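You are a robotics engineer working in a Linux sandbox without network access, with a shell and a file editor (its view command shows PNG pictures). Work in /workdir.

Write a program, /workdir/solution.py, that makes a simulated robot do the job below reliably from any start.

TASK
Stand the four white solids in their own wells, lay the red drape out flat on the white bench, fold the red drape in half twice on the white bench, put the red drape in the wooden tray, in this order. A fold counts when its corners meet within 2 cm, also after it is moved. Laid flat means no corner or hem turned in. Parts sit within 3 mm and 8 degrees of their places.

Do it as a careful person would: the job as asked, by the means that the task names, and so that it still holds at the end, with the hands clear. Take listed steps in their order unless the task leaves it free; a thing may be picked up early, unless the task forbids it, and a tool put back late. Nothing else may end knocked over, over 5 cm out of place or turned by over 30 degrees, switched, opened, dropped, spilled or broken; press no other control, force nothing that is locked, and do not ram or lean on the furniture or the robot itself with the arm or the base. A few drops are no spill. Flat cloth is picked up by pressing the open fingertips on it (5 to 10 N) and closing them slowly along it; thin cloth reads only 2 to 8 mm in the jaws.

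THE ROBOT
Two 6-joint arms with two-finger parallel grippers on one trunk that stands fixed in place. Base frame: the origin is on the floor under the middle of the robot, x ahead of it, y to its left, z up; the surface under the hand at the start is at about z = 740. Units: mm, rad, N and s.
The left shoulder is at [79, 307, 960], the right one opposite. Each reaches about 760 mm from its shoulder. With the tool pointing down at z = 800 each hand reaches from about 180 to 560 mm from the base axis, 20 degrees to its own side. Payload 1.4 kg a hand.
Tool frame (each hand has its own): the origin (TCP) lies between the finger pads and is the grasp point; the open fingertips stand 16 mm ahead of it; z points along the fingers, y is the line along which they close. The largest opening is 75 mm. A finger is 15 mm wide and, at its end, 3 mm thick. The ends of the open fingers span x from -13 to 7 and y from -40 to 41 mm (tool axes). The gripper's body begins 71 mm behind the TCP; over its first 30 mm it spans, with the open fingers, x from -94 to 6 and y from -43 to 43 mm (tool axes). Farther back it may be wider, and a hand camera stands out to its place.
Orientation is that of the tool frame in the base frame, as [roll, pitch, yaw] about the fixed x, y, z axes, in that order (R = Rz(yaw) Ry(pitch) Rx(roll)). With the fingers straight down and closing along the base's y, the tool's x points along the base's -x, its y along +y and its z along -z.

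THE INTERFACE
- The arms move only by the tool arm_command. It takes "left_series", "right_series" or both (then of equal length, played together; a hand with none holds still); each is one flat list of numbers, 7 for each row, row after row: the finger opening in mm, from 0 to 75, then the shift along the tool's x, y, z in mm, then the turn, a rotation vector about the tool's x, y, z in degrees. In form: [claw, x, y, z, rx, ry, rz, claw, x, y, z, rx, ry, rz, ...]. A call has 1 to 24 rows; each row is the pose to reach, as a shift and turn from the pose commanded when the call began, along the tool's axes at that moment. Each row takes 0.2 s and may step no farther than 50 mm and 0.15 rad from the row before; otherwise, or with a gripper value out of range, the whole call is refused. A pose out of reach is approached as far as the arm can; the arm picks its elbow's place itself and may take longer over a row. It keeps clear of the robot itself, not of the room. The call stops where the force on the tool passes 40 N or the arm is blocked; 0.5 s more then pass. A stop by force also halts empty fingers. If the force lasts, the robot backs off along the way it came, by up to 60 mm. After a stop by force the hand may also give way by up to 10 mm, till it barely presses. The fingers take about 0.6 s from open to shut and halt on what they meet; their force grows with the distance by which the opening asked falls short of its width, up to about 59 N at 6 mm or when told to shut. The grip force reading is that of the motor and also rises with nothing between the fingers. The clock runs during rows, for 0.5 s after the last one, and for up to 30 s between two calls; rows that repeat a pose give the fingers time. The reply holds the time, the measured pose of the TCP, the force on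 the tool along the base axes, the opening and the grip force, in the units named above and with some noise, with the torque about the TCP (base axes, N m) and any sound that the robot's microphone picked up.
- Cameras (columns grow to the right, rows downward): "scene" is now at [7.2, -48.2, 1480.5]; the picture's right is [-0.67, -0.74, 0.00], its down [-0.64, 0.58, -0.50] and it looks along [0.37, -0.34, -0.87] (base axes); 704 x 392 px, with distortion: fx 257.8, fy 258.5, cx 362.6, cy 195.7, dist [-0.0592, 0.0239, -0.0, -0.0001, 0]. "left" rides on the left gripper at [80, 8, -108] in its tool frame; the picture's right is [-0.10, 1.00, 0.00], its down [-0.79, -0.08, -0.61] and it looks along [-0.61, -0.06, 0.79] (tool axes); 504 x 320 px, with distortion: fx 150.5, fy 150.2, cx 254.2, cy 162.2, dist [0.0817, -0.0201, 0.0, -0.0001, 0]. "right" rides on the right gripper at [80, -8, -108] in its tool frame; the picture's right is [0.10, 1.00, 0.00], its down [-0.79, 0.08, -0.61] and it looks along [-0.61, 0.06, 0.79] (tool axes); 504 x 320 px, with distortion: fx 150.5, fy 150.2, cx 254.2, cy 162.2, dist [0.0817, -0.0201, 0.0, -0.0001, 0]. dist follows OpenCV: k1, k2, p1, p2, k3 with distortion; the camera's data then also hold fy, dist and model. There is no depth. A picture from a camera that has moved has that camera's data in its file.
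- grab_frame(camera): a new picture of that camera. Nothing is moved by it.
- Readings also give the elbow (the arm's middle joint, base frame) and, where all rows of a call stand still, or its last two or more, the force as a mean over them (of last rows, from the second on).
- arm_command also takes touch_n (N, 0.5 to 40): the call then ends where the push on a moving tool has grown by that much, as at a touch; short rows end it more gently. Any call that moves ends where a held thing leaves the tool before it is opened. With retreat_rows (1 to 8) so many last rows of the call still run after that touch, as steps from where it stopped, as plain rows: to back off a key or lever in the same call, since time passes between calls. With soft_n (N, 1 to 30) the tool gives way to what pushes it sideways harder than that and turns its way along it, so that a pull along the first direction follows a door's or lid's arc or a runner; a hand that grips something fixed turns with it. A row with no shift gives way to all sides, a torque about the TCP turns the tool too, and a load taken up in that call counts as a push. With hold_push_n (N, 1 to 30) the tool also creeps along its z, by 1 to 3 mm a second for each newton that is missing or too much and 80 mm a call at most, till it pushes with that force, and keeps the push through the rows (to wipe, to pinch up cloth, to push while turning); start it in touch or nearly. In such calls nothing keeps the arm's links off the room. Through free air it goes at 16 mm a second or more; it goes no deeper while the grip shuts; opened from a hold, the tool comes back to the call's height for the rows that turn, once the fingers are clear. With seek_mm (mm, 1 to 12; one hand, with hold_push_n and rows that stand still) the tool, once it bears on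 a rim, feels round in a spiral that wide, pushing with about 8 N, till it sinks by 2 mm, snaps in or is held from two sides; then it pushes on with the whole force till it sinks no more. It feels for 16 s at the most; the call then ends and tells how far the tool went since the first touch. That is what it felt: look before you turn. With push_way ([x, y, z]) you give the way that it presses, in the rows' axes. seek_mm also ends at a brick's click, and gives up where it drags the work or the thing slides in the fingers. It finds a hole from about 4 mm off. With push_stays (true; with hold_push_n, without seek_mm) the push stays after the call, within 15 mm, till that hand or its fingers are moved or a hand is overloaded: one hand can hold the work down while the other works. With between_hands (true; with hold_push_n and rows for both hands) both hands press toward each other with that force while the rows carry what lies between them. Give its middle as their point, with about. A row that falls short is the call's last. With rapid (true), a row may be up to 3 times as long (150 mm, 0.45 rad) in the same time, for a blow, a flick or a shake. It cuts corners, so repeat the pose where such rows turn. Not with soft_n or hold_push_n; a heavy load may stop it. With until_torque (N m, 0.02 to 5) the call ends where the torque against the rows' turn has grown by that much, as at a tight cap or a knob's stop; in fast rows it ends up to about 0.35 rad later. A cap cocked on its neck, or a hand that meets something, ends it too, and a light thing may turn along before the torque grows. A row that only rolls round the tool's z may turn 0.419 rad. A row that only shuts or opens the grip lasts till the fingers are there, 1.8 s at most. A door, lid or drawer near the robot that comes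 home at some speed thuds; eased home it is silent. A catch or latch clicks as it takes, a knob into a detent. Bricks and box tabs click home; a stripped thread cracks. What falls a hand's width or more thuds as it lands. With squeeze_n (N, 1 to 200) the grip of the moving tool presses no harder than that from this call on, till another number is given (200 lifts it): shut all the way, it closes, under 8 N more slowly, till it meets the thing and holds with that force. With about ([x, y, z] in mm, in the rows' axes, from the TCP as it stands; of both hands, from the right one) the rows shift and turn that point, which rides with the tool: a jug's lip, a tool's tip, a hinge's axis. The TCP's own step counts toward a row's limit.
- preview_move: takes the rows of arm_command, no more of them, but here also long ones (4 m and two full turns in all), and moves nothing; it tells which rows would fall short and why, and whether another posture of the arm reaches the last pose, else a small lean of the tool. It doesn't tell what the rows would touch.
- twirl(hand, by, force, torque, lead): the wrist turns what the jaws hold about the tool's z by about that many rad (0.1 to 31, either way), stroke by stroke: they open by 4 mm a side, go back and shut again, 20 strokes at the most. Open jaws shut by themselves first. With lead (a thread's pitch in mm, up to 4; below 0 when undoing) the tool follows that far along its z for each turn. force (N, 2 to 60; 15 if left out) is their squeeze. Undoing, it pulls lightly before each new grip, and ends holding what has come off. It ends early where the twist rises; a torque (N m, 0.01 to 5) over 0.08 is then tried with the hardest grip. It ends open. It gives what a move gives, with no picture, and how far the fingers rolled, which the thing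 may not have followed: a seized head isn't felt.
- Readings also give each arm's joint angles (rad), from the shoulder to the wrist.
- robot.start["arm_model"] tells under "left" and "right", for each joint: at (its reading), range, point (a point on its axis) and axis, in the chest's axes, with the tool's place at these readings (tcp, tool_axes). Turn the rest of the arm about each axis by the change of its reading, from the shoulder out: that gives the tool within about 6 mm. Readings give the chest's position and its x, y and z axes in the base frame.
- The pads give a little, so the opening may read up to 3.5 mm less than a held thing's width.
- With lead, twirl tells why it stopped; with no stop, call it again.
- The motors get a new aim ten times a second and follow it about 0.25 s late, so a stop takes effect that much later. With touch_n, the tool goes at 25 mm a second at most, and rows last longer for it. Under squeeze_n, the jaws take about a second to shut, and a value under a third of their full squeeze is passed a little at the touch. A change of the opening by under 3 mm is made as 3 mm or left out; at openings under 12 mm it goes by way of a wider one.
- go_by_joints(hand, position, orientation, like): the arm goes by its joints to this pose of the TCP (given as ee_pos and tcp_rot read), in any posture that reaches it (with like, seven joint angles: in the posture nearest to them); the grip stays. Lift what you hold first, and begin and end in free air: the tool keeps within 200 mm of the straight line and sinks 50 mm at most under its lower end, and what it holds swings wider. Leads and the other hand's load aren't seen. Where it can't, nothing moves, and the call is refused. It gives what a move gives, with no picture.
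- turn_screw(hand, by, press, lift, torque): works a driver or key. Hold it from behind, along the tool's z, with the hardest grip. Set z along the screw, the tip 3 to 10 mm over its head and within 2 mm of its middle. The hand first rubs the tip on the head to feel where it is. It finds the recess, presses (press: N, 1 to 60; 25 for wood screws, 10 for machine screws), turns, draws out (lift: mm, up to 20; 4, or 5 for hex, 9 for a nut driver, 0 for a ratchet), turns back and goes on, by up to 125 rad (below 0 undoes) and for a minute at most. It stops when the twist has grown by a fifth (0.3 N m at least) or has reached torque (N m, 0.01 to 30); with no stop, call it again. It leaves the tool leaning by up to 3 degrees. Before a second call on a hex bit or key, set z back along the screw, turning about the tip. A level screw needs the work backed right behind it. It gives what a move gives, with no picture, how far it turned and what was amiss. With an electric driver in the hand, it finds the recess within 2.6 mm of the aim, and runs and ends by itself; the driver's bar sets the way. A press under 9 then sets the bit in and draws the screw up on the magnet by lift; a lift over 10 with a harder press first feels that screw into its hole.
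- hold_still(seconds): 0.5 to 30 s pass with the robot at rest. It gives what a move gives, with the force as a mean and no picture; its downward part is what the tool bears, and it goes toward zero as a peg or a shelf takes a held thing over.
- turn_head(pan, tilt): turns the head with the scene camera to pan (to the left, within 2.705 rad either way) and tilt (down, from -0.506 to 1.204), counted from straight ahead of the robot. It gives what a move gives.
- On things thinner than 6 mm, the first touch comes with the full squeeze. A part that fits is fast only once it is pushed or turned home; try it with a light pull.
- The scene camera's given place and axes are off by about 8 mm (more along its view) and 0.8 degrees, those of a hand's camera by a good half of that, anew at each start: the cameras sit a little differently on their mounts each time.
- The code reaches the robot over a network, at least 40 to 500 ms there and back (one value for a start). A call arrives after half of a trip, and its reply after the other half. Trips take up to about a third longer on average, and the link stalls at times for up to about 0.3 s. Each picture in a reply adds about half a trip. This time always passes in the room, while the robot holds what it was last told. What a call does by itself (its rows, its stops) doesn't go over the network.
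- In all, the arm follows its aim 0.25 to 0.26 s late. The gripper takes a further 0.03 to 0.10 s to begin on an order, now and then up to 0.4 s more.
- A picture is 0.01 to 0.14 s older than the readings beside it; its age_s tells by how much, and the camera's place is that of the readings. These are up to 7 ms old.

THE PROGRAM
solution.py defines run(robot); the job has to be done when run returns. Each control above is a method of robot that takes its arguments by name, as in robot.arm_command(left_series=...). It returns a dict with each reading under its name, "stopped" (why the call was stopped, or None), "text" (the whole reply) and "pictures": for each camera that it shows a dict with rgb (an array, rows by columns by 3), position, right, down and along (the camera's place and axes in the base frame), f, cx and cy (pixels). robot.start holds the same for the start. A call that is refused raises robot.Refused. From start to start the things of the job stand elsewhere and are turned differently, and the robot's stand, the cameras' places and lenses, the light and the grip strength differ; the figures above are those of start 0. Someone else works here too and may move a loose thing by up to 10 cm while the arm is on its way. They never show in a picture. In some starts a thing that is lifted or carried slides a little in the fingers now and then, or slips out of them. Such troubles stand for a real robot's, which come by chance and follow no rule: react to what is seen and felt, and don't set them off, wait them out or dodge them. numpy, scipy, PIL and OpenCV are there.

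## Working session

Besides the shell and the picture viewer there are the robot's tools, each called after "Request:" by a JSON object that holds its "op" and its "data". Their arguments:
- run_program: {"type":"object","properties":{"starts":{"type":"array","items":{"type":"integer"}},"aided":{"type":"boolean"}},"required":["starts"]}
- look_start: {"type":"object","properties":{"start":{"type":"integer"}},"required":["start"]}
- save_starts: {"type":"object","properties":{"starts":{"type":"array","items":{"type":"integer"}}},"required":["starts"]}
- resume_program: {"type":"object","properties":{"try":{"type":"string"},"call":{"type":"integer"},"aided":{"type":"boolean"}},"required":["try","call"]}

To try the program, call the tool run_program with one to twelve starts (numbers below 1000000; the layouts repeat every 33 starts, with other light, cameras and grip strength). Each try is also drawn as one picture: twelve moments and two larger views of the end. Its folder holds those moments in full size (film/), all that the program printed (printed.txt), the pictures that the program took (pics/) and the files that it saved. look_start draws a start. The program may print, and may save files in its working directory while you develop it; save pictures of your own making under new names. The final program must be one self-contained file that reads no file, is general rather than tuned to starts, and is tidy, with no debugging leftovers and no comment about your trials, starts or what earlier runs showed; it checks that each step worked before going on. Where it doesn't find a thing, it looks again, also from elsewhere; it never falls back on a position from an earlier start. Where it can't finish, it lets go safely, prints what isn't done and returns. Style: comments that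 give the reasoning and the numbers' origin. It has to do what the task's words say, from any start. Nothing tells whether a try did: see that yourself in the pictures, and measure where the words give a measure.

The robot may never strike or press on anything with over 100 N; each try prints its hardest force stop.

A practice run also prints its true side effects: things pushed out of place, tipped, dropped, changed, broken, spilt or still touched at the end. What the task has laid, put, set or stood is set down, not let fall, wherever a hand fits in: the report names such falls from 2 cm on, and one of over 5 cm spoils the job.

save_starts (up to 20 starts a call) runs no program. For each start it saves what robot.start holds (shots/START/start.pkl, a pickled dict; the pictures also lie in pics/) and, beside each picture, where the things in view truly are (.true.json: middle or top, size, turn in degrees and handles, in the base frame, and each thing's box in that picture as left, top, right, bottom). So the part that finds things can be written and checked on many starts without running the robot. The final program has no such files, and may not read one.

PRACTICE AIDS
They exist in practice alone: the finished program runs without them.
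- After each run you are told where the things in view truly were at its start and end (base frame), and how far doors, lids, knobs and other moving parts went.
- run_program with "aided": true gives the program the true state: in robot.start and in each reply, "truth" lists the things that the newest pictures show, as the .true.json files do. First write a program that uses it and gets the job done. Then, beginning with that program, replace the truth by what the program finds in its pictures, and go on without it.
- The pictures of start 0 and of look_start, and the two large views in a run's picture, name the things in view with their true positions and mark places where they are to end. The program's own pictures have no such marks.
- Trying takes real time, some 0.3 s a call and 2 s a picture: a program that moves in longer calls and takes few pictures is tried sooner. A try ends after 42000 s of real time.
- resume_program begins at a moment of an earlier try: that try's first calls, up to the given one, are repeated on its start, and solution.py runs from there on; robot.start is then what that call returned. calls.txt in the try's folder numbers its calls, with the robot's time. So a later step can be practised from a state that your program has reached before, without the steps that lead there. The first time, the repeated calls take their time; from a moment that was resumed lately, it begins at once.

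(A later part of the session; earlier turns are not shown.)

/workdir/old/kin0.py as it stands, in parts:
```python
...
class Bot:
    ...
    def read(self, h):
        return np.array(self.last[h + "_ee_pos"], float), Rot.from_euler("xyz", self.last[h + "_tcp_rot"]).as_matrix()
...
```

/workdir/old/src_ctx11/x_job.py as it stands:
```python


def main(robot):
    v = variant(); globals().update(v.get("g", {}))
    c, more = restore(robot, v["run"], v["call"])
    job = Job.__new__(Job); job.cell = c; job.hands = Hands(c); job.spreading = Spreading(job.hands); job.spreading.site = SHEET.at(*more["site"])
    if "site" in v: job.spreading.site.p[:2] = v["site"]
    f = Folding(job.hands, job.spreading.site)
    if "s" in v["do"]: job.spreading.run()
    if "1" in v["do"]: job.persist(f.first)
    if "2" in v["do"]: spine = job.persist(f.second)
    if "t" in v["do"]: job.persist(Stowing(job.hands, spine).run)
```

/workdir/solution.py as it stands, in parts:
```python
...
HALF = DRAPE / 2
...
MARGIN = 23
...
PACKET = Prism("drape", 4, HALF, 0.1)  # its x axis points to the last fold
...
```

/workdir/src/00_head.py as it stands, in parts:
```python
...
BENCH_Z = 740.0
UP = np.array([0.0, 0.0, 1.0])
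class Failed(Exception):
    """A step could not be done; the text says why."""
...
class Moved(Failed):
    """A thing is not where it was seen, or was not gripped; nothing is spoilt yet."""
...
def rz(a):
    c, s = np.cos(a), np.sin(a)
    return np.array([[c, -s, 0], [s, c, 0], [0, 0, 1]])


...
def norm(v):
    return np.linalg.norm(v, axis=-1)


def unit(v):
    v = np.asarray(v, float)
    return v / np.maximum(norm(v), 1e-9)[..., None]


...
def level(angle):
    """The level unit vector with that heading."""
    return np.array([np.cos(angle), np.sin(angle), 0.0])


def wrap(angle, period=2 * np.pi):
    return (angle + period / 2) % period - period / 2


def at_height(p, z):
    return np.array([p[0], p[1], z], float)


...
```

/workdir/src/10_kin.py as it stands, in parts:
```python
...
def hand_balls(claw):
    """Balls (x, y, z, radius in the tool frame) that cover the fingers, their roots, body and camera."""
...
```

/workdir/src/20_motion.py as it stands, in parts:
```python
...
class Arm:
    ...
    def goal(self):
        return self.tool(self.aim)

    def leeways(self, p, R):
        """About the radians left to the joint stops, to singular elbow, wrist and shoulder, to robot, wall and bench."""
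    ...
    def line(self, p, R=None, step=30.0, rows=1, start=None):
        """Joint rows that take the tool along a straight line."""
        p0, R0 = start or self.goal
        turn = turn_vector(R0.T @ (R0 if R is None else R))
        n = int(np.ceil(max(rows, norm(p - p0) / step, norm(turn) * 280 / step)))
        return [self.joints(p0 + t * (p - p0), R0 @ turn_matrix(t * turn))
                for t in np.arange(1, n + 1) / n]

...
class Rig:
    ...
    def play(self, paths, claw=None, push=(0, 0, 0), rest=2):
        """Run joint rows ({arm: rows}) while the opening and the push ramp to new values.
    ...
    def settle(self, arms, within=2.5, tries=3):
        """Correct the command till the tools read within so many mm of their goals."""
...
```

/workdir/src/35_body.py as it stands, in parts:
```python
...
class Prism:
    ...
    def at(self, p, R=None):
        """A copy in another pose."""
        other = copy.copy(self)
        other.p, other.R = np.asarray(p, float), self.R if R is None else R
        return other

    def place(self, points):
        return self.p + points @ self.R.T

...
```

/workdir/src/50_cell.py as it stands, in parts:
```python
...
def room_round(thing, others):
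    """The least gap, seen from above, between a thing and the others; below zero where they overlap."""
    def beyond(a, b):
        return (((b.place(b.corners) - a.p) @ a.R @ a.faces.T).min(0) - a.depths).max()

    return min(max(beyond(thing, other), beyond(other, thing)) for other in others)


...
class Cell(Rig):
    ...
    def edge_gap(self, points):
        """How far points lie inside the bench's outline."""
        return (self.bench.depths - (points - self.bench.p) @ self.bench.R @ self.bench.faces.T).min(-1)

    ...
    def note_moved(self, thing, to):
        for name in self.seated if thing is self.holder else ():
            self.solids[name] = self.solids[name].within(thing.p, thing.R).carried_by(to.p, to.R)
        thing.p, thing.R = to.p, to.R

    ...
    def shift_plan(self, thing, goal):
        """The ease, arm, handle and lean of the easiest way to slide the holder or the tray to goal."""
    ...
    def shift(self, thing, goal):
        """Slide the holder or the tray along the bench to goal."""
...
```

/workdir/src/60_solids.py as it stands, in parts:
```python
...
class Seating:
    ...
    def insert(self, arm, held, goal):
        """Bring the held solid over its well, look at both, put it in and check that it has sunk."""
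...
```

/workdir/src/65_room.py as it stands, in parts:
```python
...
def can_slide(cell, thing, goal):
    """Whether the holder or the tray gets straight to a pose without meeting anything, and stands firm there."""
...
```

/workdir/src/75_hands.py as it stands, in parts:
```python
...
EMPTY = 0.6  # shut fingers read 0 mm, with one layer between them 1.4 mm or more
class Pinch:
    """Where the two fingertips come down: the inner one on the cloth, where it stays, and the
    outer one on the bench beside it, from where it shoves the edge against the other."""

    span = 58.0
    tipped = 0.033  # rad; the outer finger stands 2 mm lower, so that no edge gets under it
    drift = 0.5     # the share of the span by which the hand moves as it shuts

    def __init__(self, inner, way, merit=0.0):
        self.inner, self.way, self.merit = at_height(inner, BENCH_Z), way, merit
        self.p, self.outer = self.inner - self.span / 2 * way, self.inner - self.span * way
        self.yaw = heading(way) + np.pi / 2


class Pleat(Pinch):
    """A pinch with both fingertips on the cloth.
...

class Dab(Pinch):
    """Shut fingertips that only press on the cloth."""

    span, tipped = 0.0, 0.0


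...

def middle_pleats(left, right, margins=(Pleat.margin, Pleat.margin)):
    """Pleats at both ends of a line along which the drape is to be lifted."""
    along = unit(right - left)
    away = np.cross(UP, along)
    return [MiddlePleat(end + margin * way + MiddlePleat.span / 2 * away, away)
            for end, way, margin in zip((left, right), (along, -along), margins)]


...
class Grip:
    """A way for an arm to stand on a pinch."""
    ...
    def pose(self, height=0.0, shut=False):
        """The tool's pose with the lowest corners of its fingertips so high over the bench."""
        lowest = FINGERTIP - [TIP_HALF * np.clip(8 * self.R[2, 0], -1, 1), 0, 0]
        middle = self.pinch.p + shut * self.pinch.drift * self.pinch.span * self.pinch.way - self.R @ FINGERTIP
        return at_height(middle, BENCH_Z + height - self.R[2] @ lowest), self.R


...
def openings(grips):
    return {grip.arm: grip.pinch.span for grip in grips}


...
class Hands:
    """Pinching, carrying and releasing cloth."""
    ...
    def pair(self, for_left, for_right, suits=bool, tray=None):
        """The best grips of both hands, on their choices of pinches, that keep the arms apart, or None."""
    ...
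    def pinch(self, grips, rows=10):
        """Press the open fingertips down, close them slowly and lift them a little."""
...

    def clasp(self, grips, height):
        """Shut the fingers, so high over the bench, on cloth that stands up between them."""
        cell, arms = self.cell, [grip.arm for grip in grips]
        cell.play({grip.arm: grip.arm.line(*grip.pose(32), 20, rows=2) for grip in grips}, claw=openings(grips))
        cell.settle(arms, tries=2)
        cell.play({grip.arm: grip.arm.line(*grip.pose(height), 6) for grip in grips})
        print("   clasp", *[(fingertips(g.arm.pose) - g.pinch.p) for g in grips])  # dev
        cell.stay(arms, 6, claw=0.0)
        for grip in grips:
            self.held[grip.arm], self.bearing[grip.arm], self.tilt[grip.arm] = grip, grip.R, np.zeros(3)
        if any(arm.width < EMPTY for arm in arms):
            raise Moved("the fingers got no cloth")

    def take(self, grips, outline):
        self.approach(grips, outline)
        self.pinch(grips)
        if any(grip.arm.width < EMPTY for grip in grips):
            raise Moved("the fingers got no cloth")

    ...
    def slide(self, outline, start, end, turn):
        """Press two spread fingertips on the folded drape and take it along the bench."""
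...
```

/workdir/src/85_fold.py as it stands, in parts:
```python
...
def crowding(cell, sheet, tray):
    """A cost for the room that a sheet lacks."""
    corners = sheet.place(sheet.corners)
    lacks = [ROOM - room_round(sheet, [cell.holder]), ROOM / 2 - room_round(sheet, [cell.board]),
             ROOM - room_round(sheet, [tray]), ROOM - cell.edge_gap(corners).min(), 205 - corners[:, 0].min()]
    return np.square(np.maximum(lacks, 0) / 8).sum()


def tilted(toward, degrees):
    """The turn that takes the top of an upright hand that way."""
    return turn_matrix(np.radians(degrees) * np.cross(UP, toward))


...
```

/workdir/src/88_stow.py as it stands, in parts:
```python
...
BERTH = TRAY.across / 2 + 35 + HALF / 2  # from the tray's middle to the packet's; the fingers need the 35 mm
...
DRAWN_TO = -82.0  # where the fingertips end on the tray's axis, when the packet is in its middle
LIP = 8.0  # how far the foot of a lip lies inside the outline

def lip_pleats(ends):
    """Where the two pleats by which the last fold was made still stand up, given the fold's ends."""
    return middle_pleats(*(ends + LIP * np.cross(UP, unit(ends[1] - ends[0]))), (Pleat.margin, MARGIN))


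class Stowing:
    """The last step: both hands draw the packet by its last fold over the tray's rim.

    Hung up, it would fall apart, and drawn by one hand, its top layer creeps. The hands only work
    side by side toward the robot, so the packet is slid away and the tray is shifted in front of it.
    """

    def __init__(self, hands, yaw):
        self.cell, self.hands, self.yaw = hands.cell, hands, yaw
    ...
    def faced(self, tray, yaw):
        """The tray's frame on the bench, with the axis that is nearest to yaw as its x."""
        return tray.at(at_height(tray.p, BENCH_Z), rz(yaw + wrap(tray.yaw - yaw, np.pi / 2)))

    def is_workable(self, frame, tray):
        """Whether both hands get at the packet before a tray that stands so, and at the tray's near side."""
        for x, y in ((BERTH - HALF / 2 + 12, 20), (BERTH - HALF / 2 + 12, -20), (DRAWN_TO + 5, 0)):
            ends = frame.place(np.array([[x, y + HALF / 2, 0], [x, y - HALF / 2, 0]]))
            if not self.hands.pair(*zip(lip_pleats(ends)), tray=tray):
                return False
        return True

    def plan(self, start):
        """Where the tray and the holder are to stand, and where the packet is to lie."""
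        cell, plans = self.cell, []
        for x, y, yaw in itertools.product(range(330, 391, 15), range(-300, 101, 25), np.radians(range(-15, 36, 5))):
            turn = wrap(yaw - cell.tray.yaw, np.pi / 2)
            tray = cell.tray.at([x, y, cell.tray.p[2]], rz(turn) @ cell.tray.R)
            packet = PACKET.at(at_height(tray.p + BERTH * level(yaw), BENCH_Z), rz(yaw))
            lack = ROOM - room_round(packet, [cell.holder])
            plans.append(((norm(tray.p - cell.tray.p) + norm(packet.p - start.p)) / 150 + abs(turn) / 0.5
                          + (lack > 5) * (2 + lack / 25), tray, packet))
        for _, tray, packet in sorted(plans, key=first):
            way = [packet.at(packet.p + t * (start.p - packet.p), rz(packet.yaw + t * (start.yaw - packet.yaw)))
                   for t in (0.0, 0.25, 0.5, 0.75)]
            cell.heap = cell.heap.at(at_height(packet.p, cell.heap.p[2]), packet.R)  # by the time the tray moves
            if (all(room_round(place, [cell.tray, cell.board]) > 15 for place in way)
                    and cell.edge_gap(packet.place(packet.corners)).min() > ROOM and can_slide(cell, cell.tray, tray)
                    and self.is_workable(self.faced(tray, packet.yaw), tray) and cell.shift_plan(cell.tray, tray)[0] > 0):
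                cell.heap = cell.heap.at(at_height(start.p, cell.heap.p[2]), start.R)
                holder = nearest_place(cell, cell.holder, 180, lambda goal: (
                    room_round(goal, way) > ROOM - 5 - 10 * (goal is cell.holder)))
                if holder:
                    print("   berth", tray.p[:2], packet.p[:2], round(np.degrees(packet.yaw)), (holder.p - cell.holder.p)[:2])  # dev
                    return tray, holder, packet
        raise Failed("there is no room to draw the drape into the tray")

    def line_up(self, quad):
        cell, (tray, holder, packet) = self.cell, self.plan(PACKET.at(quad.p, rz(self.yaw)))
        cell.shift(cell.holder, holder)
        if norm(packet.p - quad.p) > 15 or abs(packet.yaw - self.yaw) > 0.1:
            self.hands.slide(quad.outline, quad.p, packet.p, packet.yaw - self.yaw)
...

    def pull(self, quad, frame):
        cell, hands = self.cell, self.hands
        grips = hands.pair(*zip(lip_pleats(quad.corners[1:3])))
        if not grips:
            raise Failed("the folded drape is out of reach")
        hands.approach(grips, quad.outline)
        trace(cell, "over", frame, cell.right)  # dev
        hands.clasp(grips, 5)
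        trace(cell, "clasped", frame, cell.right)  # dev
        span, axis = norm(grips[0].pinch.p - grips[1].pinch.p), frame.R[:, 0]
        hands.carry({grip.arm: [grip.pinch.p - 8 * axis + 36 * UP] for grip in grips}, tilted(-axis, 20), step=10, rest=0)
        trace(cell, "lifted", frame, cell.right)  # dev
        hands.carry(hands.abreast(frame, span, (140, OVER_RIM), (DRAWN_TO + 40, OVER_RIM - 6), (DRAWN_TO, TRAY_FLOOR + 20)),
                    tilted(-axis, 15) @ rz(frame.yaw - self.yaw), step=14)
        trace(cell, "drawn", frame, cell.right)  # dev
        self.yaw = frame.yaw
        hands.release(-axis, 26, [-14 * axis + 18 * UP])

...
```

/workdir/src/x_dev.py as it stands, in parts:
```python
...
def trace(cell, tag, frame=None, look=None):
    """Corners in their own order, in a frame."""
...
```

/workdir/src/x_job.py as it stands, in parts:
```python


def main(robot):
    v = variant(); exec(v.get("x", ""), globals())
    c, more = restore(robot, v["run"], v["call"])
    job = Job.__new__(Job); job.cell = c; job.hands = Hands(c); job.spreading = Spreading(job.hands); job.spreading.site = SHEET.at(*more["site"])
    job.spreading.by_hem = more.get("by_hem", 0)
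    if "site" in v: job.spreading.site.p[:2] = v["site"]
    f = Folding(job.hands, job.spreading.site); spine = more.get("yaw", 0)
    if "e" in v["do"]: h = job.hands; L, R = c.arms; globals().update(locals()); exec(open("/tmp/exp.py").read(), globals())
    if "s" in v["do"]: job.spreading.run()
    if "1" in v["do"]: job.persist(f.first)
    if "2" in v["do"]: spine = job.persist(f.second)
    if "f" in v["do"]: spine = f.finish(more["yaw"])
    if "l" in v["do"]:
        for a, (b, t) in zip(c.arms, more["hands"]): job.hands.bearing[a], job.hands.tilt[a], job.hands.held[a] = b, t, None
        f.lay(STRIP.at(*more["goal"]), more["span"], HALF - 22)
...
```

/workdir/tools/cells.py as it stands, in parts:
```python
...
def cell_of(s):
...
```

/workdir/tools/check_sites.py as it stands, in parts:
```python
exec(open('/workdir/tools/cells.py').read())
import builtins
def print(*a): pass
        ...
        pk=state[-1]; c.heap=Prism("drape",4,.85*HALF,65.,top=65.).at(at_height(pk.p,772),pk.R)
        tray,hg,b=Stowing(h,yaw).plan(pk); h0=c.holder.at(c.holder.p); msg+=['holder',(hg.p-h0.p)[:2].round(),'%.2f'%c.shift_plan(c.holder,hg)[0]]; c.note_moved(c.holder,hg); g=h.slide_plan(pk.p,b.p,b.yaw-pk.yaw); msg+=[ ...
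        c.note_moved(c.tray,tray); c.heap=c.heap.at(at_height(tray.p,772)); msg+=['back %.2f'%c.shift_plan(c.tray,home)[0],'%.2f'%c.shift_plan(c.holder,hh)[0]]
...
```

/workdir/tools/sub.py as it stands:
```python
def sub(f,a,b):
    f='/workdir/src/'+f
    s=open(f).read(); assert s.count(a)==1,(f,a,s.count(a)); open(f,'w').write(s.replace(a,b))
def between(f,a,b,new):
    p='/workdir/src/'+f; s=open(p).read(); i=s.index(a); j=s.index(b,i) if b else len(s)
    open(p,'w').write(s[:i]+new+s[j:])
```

View /workdir/v/a0.png

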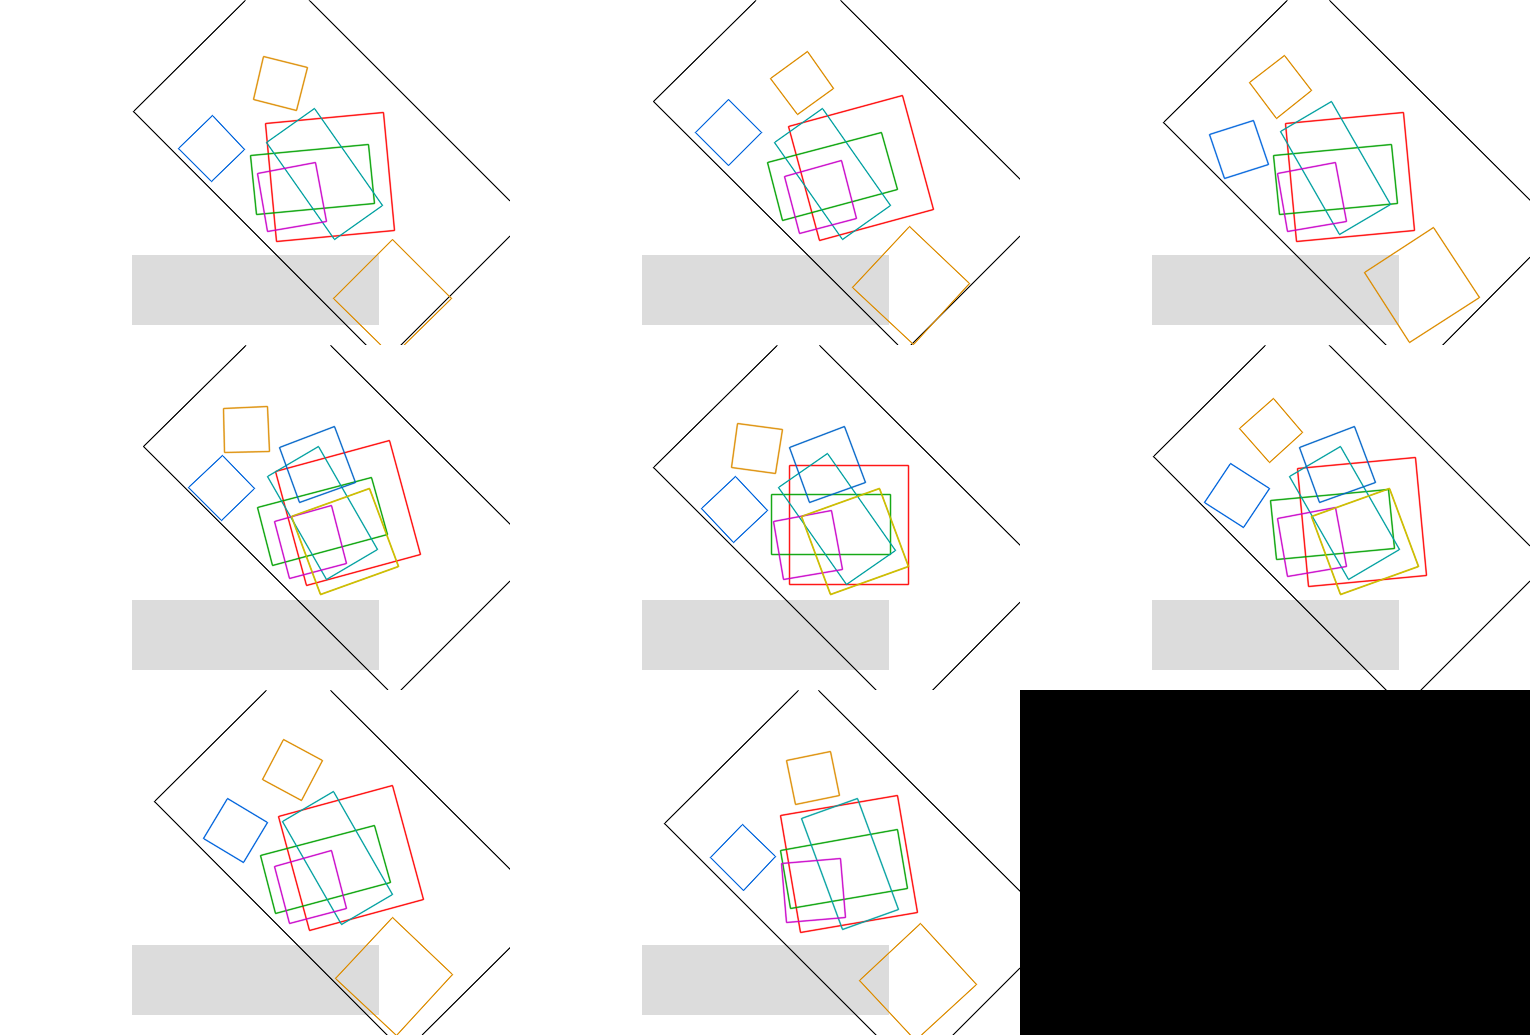

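```bash
cd /workdir && python3 - <<'P'
import sys; sys.path.insert(0,'/workdir/tools')
from sub import *
f='75_hands.py'
sub(f,'''    drift = 0.5     # the share of the span by which the hand moves as it shuts
''','''    drift = 0.5     # the share of the span by which the hand moves as it shuts
    rise = 0.0      # the height of the point midway between the fingertips
''')
sub(f,'BENCH_Z + height - self.R[2] @ lowest','BENCH_Z + self.pinch.rise + height - self.R[2] @ lowest')
sub(f,'''class Dab(Pinch):''','''class Scoop(Pinch):
    """Slanted fingers, of which the outer one slides under an edge that stands up, 2 mm over the bench."""

    span, tipped = 44.0, 0.6
    rise = 2 + span / 2 * np.sin(tipped)


class Dab(Pinch):''')
between(f,'def middle_pleats','SKEWS =','''def middle_pleats(left, right, margins=(Pleat.margin, Pleat.margin), kind=MiddlePleat):
    """Pleats at both ends of a line along which the drape is to be lifted."""
    along = unit(right - left)
    away = np.cross(UP, along)
    return [kind(end + margin * way + kind.span / 2 * away, away)
            for end, way, margin in zip((left, right), (along, -along), margins)]


''')
between(f,'    def clasp','    def take','''    def scoop(self, grips, far):
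        """Set the fingers down, advance them so far and shut the upper one onto the lower."""
        cell, arms = self.cell, [grip.arm for grip in grips]
        cell.play({grip.arm: grip.arm.line(*grip.pose(25), 20, rows=2) for grip in grips}, claw=openings(grips))
        cell.settle(arms, tries=2)
        cell.play({grip.arm: grip.arm.line(*grip.pose(), 6) for grip in grips}, rest=0)
        cell.play({grip.arm: grip.arm.line(grip.arm.goal[0] + far * grip.pinch.way, step=6) for grip in grips})
        print("   scoop", *[g.arm.pose[0] - g.arm.goal[0] for g in grips]); trace(cell, "under", look=cell.right)  # dev
        cell.play({grip.arm: grip.arm.line(grip.arm.goal[0] - Scoop.span / 2 * grip.facing * grip.R[:, 1], rows=6)
                   for grip in grips}, claw=0.0)
        for grip in grips:
            self.held[grip.arm], self.bearing[grip.arm], self.tilt[grip.arm] = grip, grip.R, np.zeros(3)
        if any(arm.width < EMPTY for arm in arms):
            raise Moved("the fingers got no cloth")

''')
f='88_stow.py'
between(f,'LIP = 8.0','class Stowing','''SCOOPED = 30.0  # how far the lower fingers slide, from 18 mm before the packet's outline


def lip_grips(hands, ends, kind=Scoop, tray=None):
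    """Grips on the two pleats by which the last fold was made, given the fold's ends; they still stand up as lips."""
    return hands.pair(*zip(middle_pleats(*ends, (Pleat.margin, MARGIN), kind)), tray=tray)


''')
between(f,'        for x, y in ((BERTH','    def plan','''        stations = (BERTH - HALF / 2 + 12, 20, Scoop), (BERTH - HALF / 2, -20, Scoop), (DRAWN_TO + 10, 0, MiddlePleat)
        return all(lip_grips(self.hands, frame.place(np.array([[x, y + HALF / 2, 0], [x, y - HALF / 2, 0]])), kind, tray)
                   for x, y, kind in stations)

''')
sub(f,'hands.pair(*zip(lip_pleats(quad.corners[1:3])))','lip_grips(hands, quad.corners[1:3])')
sub(f,'hands.clasp(grips, 5)','hands.scoop(grips, SCOOPED)')
sub(f,'{grip.arm: [grip.pinch.p - 8 * axis + 36 * UP] for grip in grips}, tilted(-axis, 20), step=10','{grip.arm: [grip.pinch.p + 5 * axis + 20 * UP, grip.pinch.p - 8 * axis + 38 * UP] for grip in grips}, step=10')
sub(f,'tilted(-axis, 15) @ rz(','rz(')
between(f,'    def plan','    def pull','''    def plan(self, start):
        """Where the tray is to stand and where the packet is to lie."""
        cell, plans = self.cell, []
        for x, y, yaw in itertools.product(range(330, 391, 15), range(-400, 101, 25), np.radians(range(-15, 36, 5))):
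            turn = wrap(yaw - cell.tray.yaw, np.pi / 2)
            tray = cell.tray.at([x, y, cell.tray.p[2]], rz(turn) @ cell.tray.R)
            packet = PACKET.at(at_height(tray.p + BERTH * level(yaw), BENCH_Z), rz(yaw))
            plans.append(((norm(tray.p - cell.tray.p) + norm(packet.p - start.p)) / 150 + abs(turn) / 0.5
                          + crowding(cell, packet, tray), tray, packet))
        for _, tray, packet in sorted(plans, key=first):
            way = [packet.at(packet.p + t * (start.p - packet.p), rz(packet.yaw + t * (start.yaw - packet.yaw)))
                   for t in (0.0, 0.25, 0.5, 0.75)]
            cell.heap = cell.heap.at(at_height(packet.p, cell.heap.p[2]), packet.R)  # by the time the tray moves
            if (all(room_round(place, [cell.tray, cell.board, cell.holder]) > 10 for place in way)
                    and cell.edge_gap(packet.place(packet.corners)).min() > 10 and can_slide(cell, cell.tray, tray)
                    and self.is_workable(self.faced(tray, packet.yaw), tray) and cell.shift_plan(cell.tray, tray)[0] > 0):
                print("   berth", tray.p[:2], packet.p[:2], round(np.degrees(packet.yaw)))  # dev
                return tray, packet
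        raise Failed("there is no room to draw the drape into the tray")

    def line_up(self, quad):
        cell, (tray, packet) = self.cell, self.plan(PACKET.at(quad.p, rz(self.yaw)))
        if norm(packet.p - quad.p) > 15 or abs(packet.yaw - self.yaw) > 0.1:
            self.hands.slide(quad.outline, quad.p, packet.p, packet.yaw - self.yaw)
            quad = self.quad(packet.yaw)
        if norm(packet.p - quad.p) < 30 and abs(packet.yaw - self.yaw) < 0.2:
            cell.shift(cell.tray, tray.at(tray.p + (quad.p - packet.p) * [1, 1, 0]))

''')
s=open('/workdir/tools/check_sites.py').read()
s=s.replace("tray,hg,b=Stowing(h,yaw).plan(pk); h0=c.holder.at(c.holder.p); msg+=['holder',(hg.p-h0.p)[:2].round(),'%.2f'%c.shift_plan(c.holder,hg)[0]]; c.note_moved(c.holder,hg);","tray,b=Stowing(h,yaw).plan(pk); msg+=['room %.0f'%room_round(b,[c.holder])];")
open('/workdir/tools/check_sites.py','w').write(s)
P
(python3 tools/check_sites.py 0 4 7 12 16 20 24 30 > /tmp/o1 2>&1 & python3 tools/check_sites.py 5 1 2 6 9 13 18 22 26 > /tmp/o2 2>&1; wait); cat /tmp/o1 /tmp/o2
```

```text
0 there is no room to draw the drape into the tray 3s
4 there is no room to draw the drape into the tray 2s
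7 there is no room to draw the drape into the tray 8s
12 there is no room to draw the drape into the tray 10s
16 there is no room to draw the drape into the tray 11s
20 there is no room to draw the drape into the tray 6s
24 there is no room to draw the drape into the tray 3s
30 there is no room to draw the drape into the tray 1s
5 there is no room to draw the drape into the tray 22s
1 there is no room to draw the drape into the tray 15s
2 there is no room to draw the drape into the tray 11s
6 there is no room to draw the drape into the tray 18s
9 there is no room to draw the drape into the tray 16s
13 there is no room to draw the drape into the tray 16s
18 there is no room to draw the drape into the tray 15s
22 there is no room to draw the drape into the tray 19s
26 there is no room to draw the drape into the tray 19s
```

```bash
cd /workdir && sed -n '/^def hand_balls/,/^def arms_gap/p' src/35_body.py src/10_kin.py | head -40; sed -n 76,91p src/20_motion.py; grep -n -A4 "^def tool_turn" src/*.py; cat > /tmp/m.py <<'E'
exec(open('/workdir/tools/cells.py').read())
c=cell_of(5); h=Hands(c)
g=Grip(c.right,Scoop(np.array([520,-100,740.]),level(0)),np.pi/2,0.); p,R=g.pose(); b=hand_balls(44); b=b[b[:,2]<0]
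z=(p+b[:,:3]@R.T)[:,2]-740-b[:,3]; print(np.c_[b,z][np.argsort(z)[:5]], c.right.leeways(p,R))
E
python3 /tmp/m.py
```

```text
def hand_balls(claw):
    """Balls (x, y, z, radius in the tool frame) that cover the fingers, their roots, body and camera."""
    # Cuts through a finger: z, the x of its sloping edge, half its thickness.
    cuts = [(15, -8, 1), (2, -17, 2), (-12, -26, 3), (-26, -36, 5), (-40, -45, 8), (-58, -58, 11)]
    balls = [(x, s * (claw / 2 + r), z, r) for z, edge, r in cuts
             for x in np.linspace(edge + r, 6 - r / 2, 3) for s in (-1, 1)]
    balls += [(-79, s * (claw / 2 + 4.5), -64, 22) for s in (-1, 1)]
    balls += [(x, y, -94, 26) for x in (-74, -20) for y in (-22, 22)]
    return np.array(balls + [(42, 0, -130, 22), (88, 0, -118, 26), (-44, 0, -150, 38)], float)


OPEN = 75.0
OPEN_HAND = hand_balls(OPEN)
BEHIND_FINGERS = OPEN_HAND[:, 2] < -60
# The same for upper arm, forearm, wrist and hand, sized by where preview_move lets the arms meet.
LINK_BALLS = [np.array([(0, 0, 60, 50), (0, 0, 130, 45), (0, 0, 200, 55), (0, 0, 264, 65)]),
              np.array([(-55, 0, 60, 50), (-60, 0, 120, 40), (-60, 0, 180, 42), (-60, 0, 245, 50)]),
              np.array([(-60, 0, 30, 40), (-70, 0, 80, 40), (0, 0, 75, 42)]), OPEN_HAND]
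LINK_RADII = np.vstack(LINK_BALLS)[:, 3]


def segment_distance(points, a, b):
    parts = np.clip((points - a) @ (b - a) / ((b - a) @ (b - a)), 0, 1)
    return norm(points - a - parts[..., None] * (b - a))


def box_distance(points, half):
    beyond = abs(points) - half
    return norm(np.maximum(beyond, 0)) + np.minimum(beyond.max(-1), 0)


def body_gap(hand, q):
    """Clearance of a hand from the plate that carries the arms, its own arm and the parked one."""
    points, _, p, R = chain(hand, q)
    centres = np.vstack([p + OPEN_HAND[:, :3] @ R.T, points[3:5]])
    radii = np.append(OPEN_HAND[:, 3], [40, 40])
    gaps = [box_distance(centres - PLATE_CENTRE, PLATE_HALF), box_distance(centres - BEAM_CENTRE, BEAM_HALF),
            segment_distance(centres, points[1], points[2]) - 45]
    own, other = SHOULDER[hand], SHOULDER[hand] * [1, -1, 1]
    gaps += [segment_distance(centres, own - 70 * UP, own) - 50,
    def leeways(self, p, R):
        """About the radians left to the joint stops, to singular elbow, wrist and shoulder, to robot, wall and bench."""
        q = self.joints(p, R)
        short = norm(self.tool(q)[0] - p) if q[2] <= ELBOW_STRAIGHT else 0.0
        centres, radii = p + OPEN_HAND[:, :3] @ R.T, OPEN_HAND[:, 3]
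        # Within 0.35 rad of a straight elbow, its friction alone reads as 40 N and stops the arm.
        return np.append(np.minimum(q - self.offset - Q_LOW, Q_HIGH + self.offset - q),
                         [0.5 * (q[2] - ELBOW_STRAIGHT - 0.35) - short / 100, 1.25 - abs(q[4] - np.pi / 2),
                          (norm((p - R @ HAND - self.shoulder)[:2]) - 45) / 300,
                          (body_gap(self.hand, q - self.offset) - 10) / 150,
                          (self.wall[1] - centres @ self.wall[0] - radii).min() / 200,
                          (centres[:, 2] - radii - BENCH_Z)[BEHIND_FINGERS].min() / 70])

    def leeway(self, p, R):
        return self.leeways(p, R).min()

src/10_kin.py:66:def tool_turn(yaw, lean=0.0):
src/10_kin.py-67-    """Fingers down and closing across the heading yaw, their tips leaning toward it."""
src/10_kin.py-68-    return rz(yaw) @ ry(np.pi - lean)
src/10_kin.py-69-
src/10_kin.py-70-
[[-23.    25.   -12.     3.    20.42]
 [ -9.25  25.   -12.     3.    20.42]
 [  4.5   25.   -12.     3.    20.42]
 [-31.    27.   -26.     5.    28.84]
 [  3.5   27.   -26.     5.    28.84]] [2.39 1.29 1.21 1.51 1.2  1.03 0.63 0.91 1.23 1.05 2.35 0.5 ]
```

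```bash
cd /workdir && sed -i 's/BERTH = TRAY.across \/ 2 + 35 + HALF \/ 2  # from the tray.s middle to the packet.s; the fingers need the 35 mm/BERTH = TRAY.across \/ 2 + 60 + HALF \/ 2  # from the tray'"'"'s middle to the packet'"'"'s; the slanted fingers need the 60 mm/; s/(BERTH - HALF \/ 2, -20, Scoop)/(BERTH - HALF \/ 2 - 4, -20, Scoop)/' src/88_stow.py; sed -i 's/span, tipped = 44.0, 0.6/span, tipped = 40.0, 0.55/' src/75_hands.py; (python3 tools/check_sites.py 0 4 7 12 16 20 24 30 > /tmp/o1 2>&1 & python3 tools/check_sites.py 5 1 2 6 9 13 18 22 26 > /tmp/o2 2>&1; wait); cat /tmp/o1 /tmp/o2
```

```text
0 room 63 tray [ 330. -225.] -15 right back 0.86 0.52 3s
4 there is no room to draw the drape into the tray 1s
7 room 30 tray [ 345. -350.] 15 right back 0.75 -0.25 5s
12 room 40 tray [ 360. -350.] 20 right back 0.85 0.13 5s
16 room 86 tray [ 330. -175.] -15 right back 0.57 0.58 4s
20 room 30 tray [ 360. -350.] 15 right back 0.86 0.77 4s
24 there is no room to draw the drape into the tray 2s
30 there is no room to draw the drape into the tray 1s
5 room 282 tray [330. -50.] -5 right back 0.97 0.99 3s
1 room 309 tray [345.  25.] -5 right back 0.98 0.97 4s
2 room 410 tray [330.  50.] 0 left back 0.97 0.97 4s
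6 room 283 tray [330. -50.] 0 right back 0.97 0.98 3s
9 room 277 tray [330. -75.] 10 right back 0.95 1.00 3s
13 room 275 tray [330. -75.] 15 left back 0.98 0.98 4s
18 room 288 tray [330. -25.] 5 left back 0.98 1.00 4s
22 room 246 tray [330. -75.] 0 right back 0.97 0.99 3s
26 room 312 tray [330. -50.] 0 right back 0.97 0.98 4s
```

```bash
cd /workdir && wc -l src/* && cat tools/b.sh && cat x_job.py x_dev.py && cat /tmp/variants
```

```text
    79 src/00_head.py
   124 src/10_kin.py
   311 src/20_motion.py
   150 src/30_view.py
   189 src/35_body.py
   117 src/40_calib.py
   164 src/45_find_solids.py
   288 src/50_cell.py
   314 src/60_solids.py
    91 src/65_room.py
   153 src/70_see_drape.py
   486 src/75_hands.py
   184 src/80_spread.py
   142 src/85_fold.py
   100 src/88_stow.py
    79 src/90_job.py
    89 src/x_dev.py
     8 src/x_drape.py
     7 src/x_full.py
    19 src/x_job.py
     6 src/x_run.py
  3100 total
#!/bin/bash
# b.sh [extra files]: concatenates src/NN_*.py and the extras into solution.py
cd /workdir; python3 - "$@" <<'P'
import sys,glob
fs=sorted(glob.glob('src/[0-9]*.py'))+['src/'+a for a in sys.argv[1:]]
s='\n\n\n'.join(open(f).read().strip('\n') for f in fs)+'\n'
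if len(sys.argv)==1: s=''.join(l for l in s.splitlines(True) if not l.rstrip().endswith('# dev'))
compile(s,'solution.py','exec');open('solution.py','w').write(s);print(len(s.splitlines()),'lines')
P
datecat: x_job.py: No such file or directory
cat: x_dev.py: No such file or directory
```

```bash
cd /workdir && cat src/88_stow.py src/90_job.py
```

```text
# --------------------------------------------------------- stowing the drape

BERTH = TRAY.across / 2 + 60 + HALF / 2  # from the tray's middle to the packet's; the slanted fingers need the 60 mm
TRAY_FLOOR = 5.0
OVER_RIM = 48.0  # the tray's rim is 28 mm high
DRAWN_TO = -82.0  # where the fingertips end on the tray's axis, when the packet is in its middle
SCOOPED = 30.0  # how far the lower fingers slide, from 18 mm before the packet's outline


def lip_grips(hands, ends, kind=Scoop, tray=None):
    """Grips on the two pleats by which the last fold was made, given the fold's ends; they still stand up as lips."""
    return hands.pair(*zip(middle_pleats(*ends, (Pleat.margin, MARGIN), kind)), tray=tray)


class Stowing:
    """The last step: both hands draw the packet by its last fold over the tray's rim.

    Hung up, it would fall apart, and drawn by one hand, its top layer creeps. The hands only work
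    side by side toward the robot, so the packet is slid away and the tray is shifted in front of it.
    """

    def __init__(self, hands, yaw):
        self.cell, self.hands, self.yaw = hands.cell, hands, yaw

    def quad(self, yaw):
        quad = Quad(Outline(self.cell.glance()), yaw)
        self.yaw = heading(quad.middles[3] - quad.middles[1])
        return quad

    def faced(self, tray, yaw):
        """The tray's frame on the bench, with the axis that is nearest to yaw as its x."""
        return tray.at(at_height(tray.p, BENCH_Z), rz(yaw + wrap(tray.yaw - yaw, np.pi / 2)))

    def is_workable(self, frame, tray):
        """Whether both hands get at the packet before a tray that stands so, and at the tray's near side."""
        stations = (BERTH - HALF / 2 + 12, 20, Scoop), (BERTH - HALF / 2 - 4, -20, Scoop), (DRAWN_TO + 10, 0, MiddlePleat)
        return all(lip_grips(self.hands, frame.place(np.array([[x, y + HALF / 2, 0], [x, y - HALF / 2, 0]])), kind, tray)
                   for x, y, kind in stations)

    def plan(self, start):
        """Where the tray is to stand and where the packet is to lie."""
        cell, plans = self.cell, []
        for x, y, yaw in itertools.product(range(330, 391, 15), range(-400, 101, 25), np.radians(range(-15, 36, 5))):
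            turn = wrap(yaw - cell.tray.yaw, np.pi / 2)
            tray = cell.tray.at([x, y, cell.tray.p[2]], rz(turn) @ cell.tray.R)
            packet = PACKET.at(at_height(tray.p + BERTH * level(yaw), BENCH_Z), rz(yaw))
            plans.append(((norm(tray.p - cell.tray.p) + norm(packet.p - start.p)) / 150 + abs(turn) / 0.5
                          + crowding(cell, packet, tray), tray, packet))
        for _, tray, packet in sorted(plans, key=first):
            way = [packet.at(packet.p + t * (start.p - packet.p), rz(packet.yaw + t * (start.yaw - packet.yaw)))
                   for t in (0.0, 0.25, 0.5, 0.75)]
            cell.heap = cell.heap.at(at_height(packet.p, cell.heap.p[2]), packet.R)  # by the time the tray moves
            if (all(room_round(place, [cell.tray, cell.board, cell.holder]) > 10 for place in way)
                    and cell.edge_gap(packet.place(packet.corners)).min() > 10 and can_slide(cell, cell.tray, tray)
                    and self.is_workable(self.faced(tray, packet.yaw), tray) and cell.shift_plan(cell.tray, tray)[0] > 0):
                print("   berth", tray.p[:2], packet.p[:2], round(np.degrees(packet.yaw)))  # dev
                return tray, packet
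        raise Failed("there is no room to draw the drape into the tray")

    def line_up(self, quad):
        cell, (tray, packet) = self.cell, self.plan(PACKET.at(quad.p, rz(self.yaw)))
        if norm(packet.p - quad.p) > 15 or abs(packet.yaw - self.yaw) > 0.1:
            self.hands.slide(quad.outline, quad.p, packet.p, packet.yaw - self.yaw)
            quad = self.quad(packet.yaw)
        if norm(packet.p - quad.p) < 30 and abs(packet.yaw - self.yaw) < 0.2:
            cell.shift(cell.tray, tray.at(tray.p + (quad.p - packet.p) * [1, 1, 0]))

    def pull(self, quad, frame):
        cell, hands = self.cell, self.hands
        grips = lip_grips(hands, quad.corners[1:3])
        if not grips:
            raise Failed("the folded drape is out of reach")
        hands.approach(grips, quad.outline)
        trace(cell, "over", frame, cell.right)  # dev
        hands.scoop(grips, SCOOPED)
        trace(cell, "clasped", frame, cell.right)  # dev
        span, axis = norm(grips[0].pinch.p - grips[1].pinch.p), frame.R[:, 0]
        hands.carry({grip.arm: [grip.pinch.p + 5 * axis + 20 * UP, grip.pinch.p - 8 * axis + 38 * UP] for grip in grips}, step=10, rest=0)
        trace(cell, "lifted", frame, cell.right)  # dev
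        hands.carry(hands.abreast(frame, span, (140, OVER_RIM), (DRAWN_TO + 40, OVER_RIM - 6), (DRAWN_TO, TRAY_FLOOR + 20)),
                    rz(frame.yaw - self.yaw), step=14)
        trace(cell, "drawn", frame, cell.right)  # dev
        self.yaw = frame.yaw
        hands.release(-axis, 26, [-14 * axis + 18 * UP])

    def run(self):
        cell = self.cell
        for _ in range(8):
            quad = self.quad(self.yaw)
            frame = self.faced(cell.tray, self.yaw)
            beyond = abs((quad.outline.points - frame.p) @ frame.R)[:, :2].max()
            ahead, aside, _ = (quad.p - frame.p) @ frame.R
            show(quad.outline.view, [cell.tray], "stow"); trace(cell, "stow", frame, False); print("   beyond %.0f ahead %.0f aside %.0f turn %.2f" % (beyond, ahead - BERTH, aside, self.yaw - frame.yaw)); keep(cell, site=(SHEET.p, SHEET.R), yaw=self.yaw)  # dev
            if beyond < 138:
                return
            if -15 < ahead - BERTH < 25 and abs(aside) < 25 and abs(self.yaw - frame.yaw) < 0.2:
                self.pull(quad, frame)
            else:
                self.line_up(quad)
        raise Failed("the drape would not lie within the tray")
# -------------------------------------------------------------------- the job

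STEPS = ["stand the solids in their wells", "lay the drape out flat", "fold the drape twice",
         "put the drape in the tray"]
ATTEMPTS = 3


class Job:
    """The steps in their order, each begun again when it goes wrong."""

    def __init__(self, robot):
        self.cell = Cell(robot)
        self.hands = Hands(self.cell)
        self.seating, self.spreading = Seating(self.cell), Spreading(self.hands)
        self.done = 0  # how many of the steps

    def persist(self, step):
        """Run a step, and again as long as it fails before it has disturbed the drape."""
        for _ in range(3):
            try:
                return step()
            except Moved as trouble:
                print(f"Looking again: {trouble}.")
                self.hands.give_up(self.spreading.site)
        raise Failed("the drape could not be gripped")

    def drape(self):
        for _ in range(ATTEMPTS):
            self.done = 1
            self.spreading.run()
            try:
                self.done, folding = 2, Folding(self.hands, self.spreading.site)
                self.persist(folding.first)
                stowing = Stowing(self.hands, self.persist(folding.second))
                self.done = 3
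                self.persist(stowing.run)
                self.done = 4
                return
            except Failed as trouble:
                print(f"Laying the drape out again: {trouble}.")
                self.hands.give_up(self.spreading.site)
        raise Failed("the drape did not come out right in any attempt")

    def work(self):
        self.cell.survey()
        self.seating.run()
        print("SEATED call", SPY[0].calls, "real %.0f" % (time.time() - T0)); keep(self.cell)  # dev
        self.drape()

    def free_hands(self):
        """After a step has been given up: let go of what is still held, and stand clear."""
        if any(arm.claw == 0 for arm in self.cell.arms):
            self.hands.give_up(self.spreading.site)
        self.cell.park(self.cell.arms)

    def put_back(self, thing):
        """Slide the tray or the holder back to where it stood."""
        cell, home = self.cell, self.cell.homes.get(thing and thing.name)
        if home:
            cell.glance()
            if norm(thing.p - home.p) > 30 or abs(wrap(thing.yaw - home.yaw)) > 0.3:
                cell.shift(thing, home)
                if thing is cell.holder and self.done:
                    self.seating.finish()

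    def run(self):
        cell = self.cell
        for part in (self.work, self.free_hands, lambda: self.put_back(cell.tray),
                     lambda: self.put_back(cell.holder), self.free_hands):
            try:
                part()
            except (Failed, cell.robot.Refused) as trouble:
                print(f"Giving this up: {trouble}.")
                print(traceback.format_exc())  # dev
        print("Not done: " + "; ".join(STEPS[self.done:]) + "." if self.done < len(STEPS) else "All steps are done.")


def run(robot):
    Job(robot).run()
```

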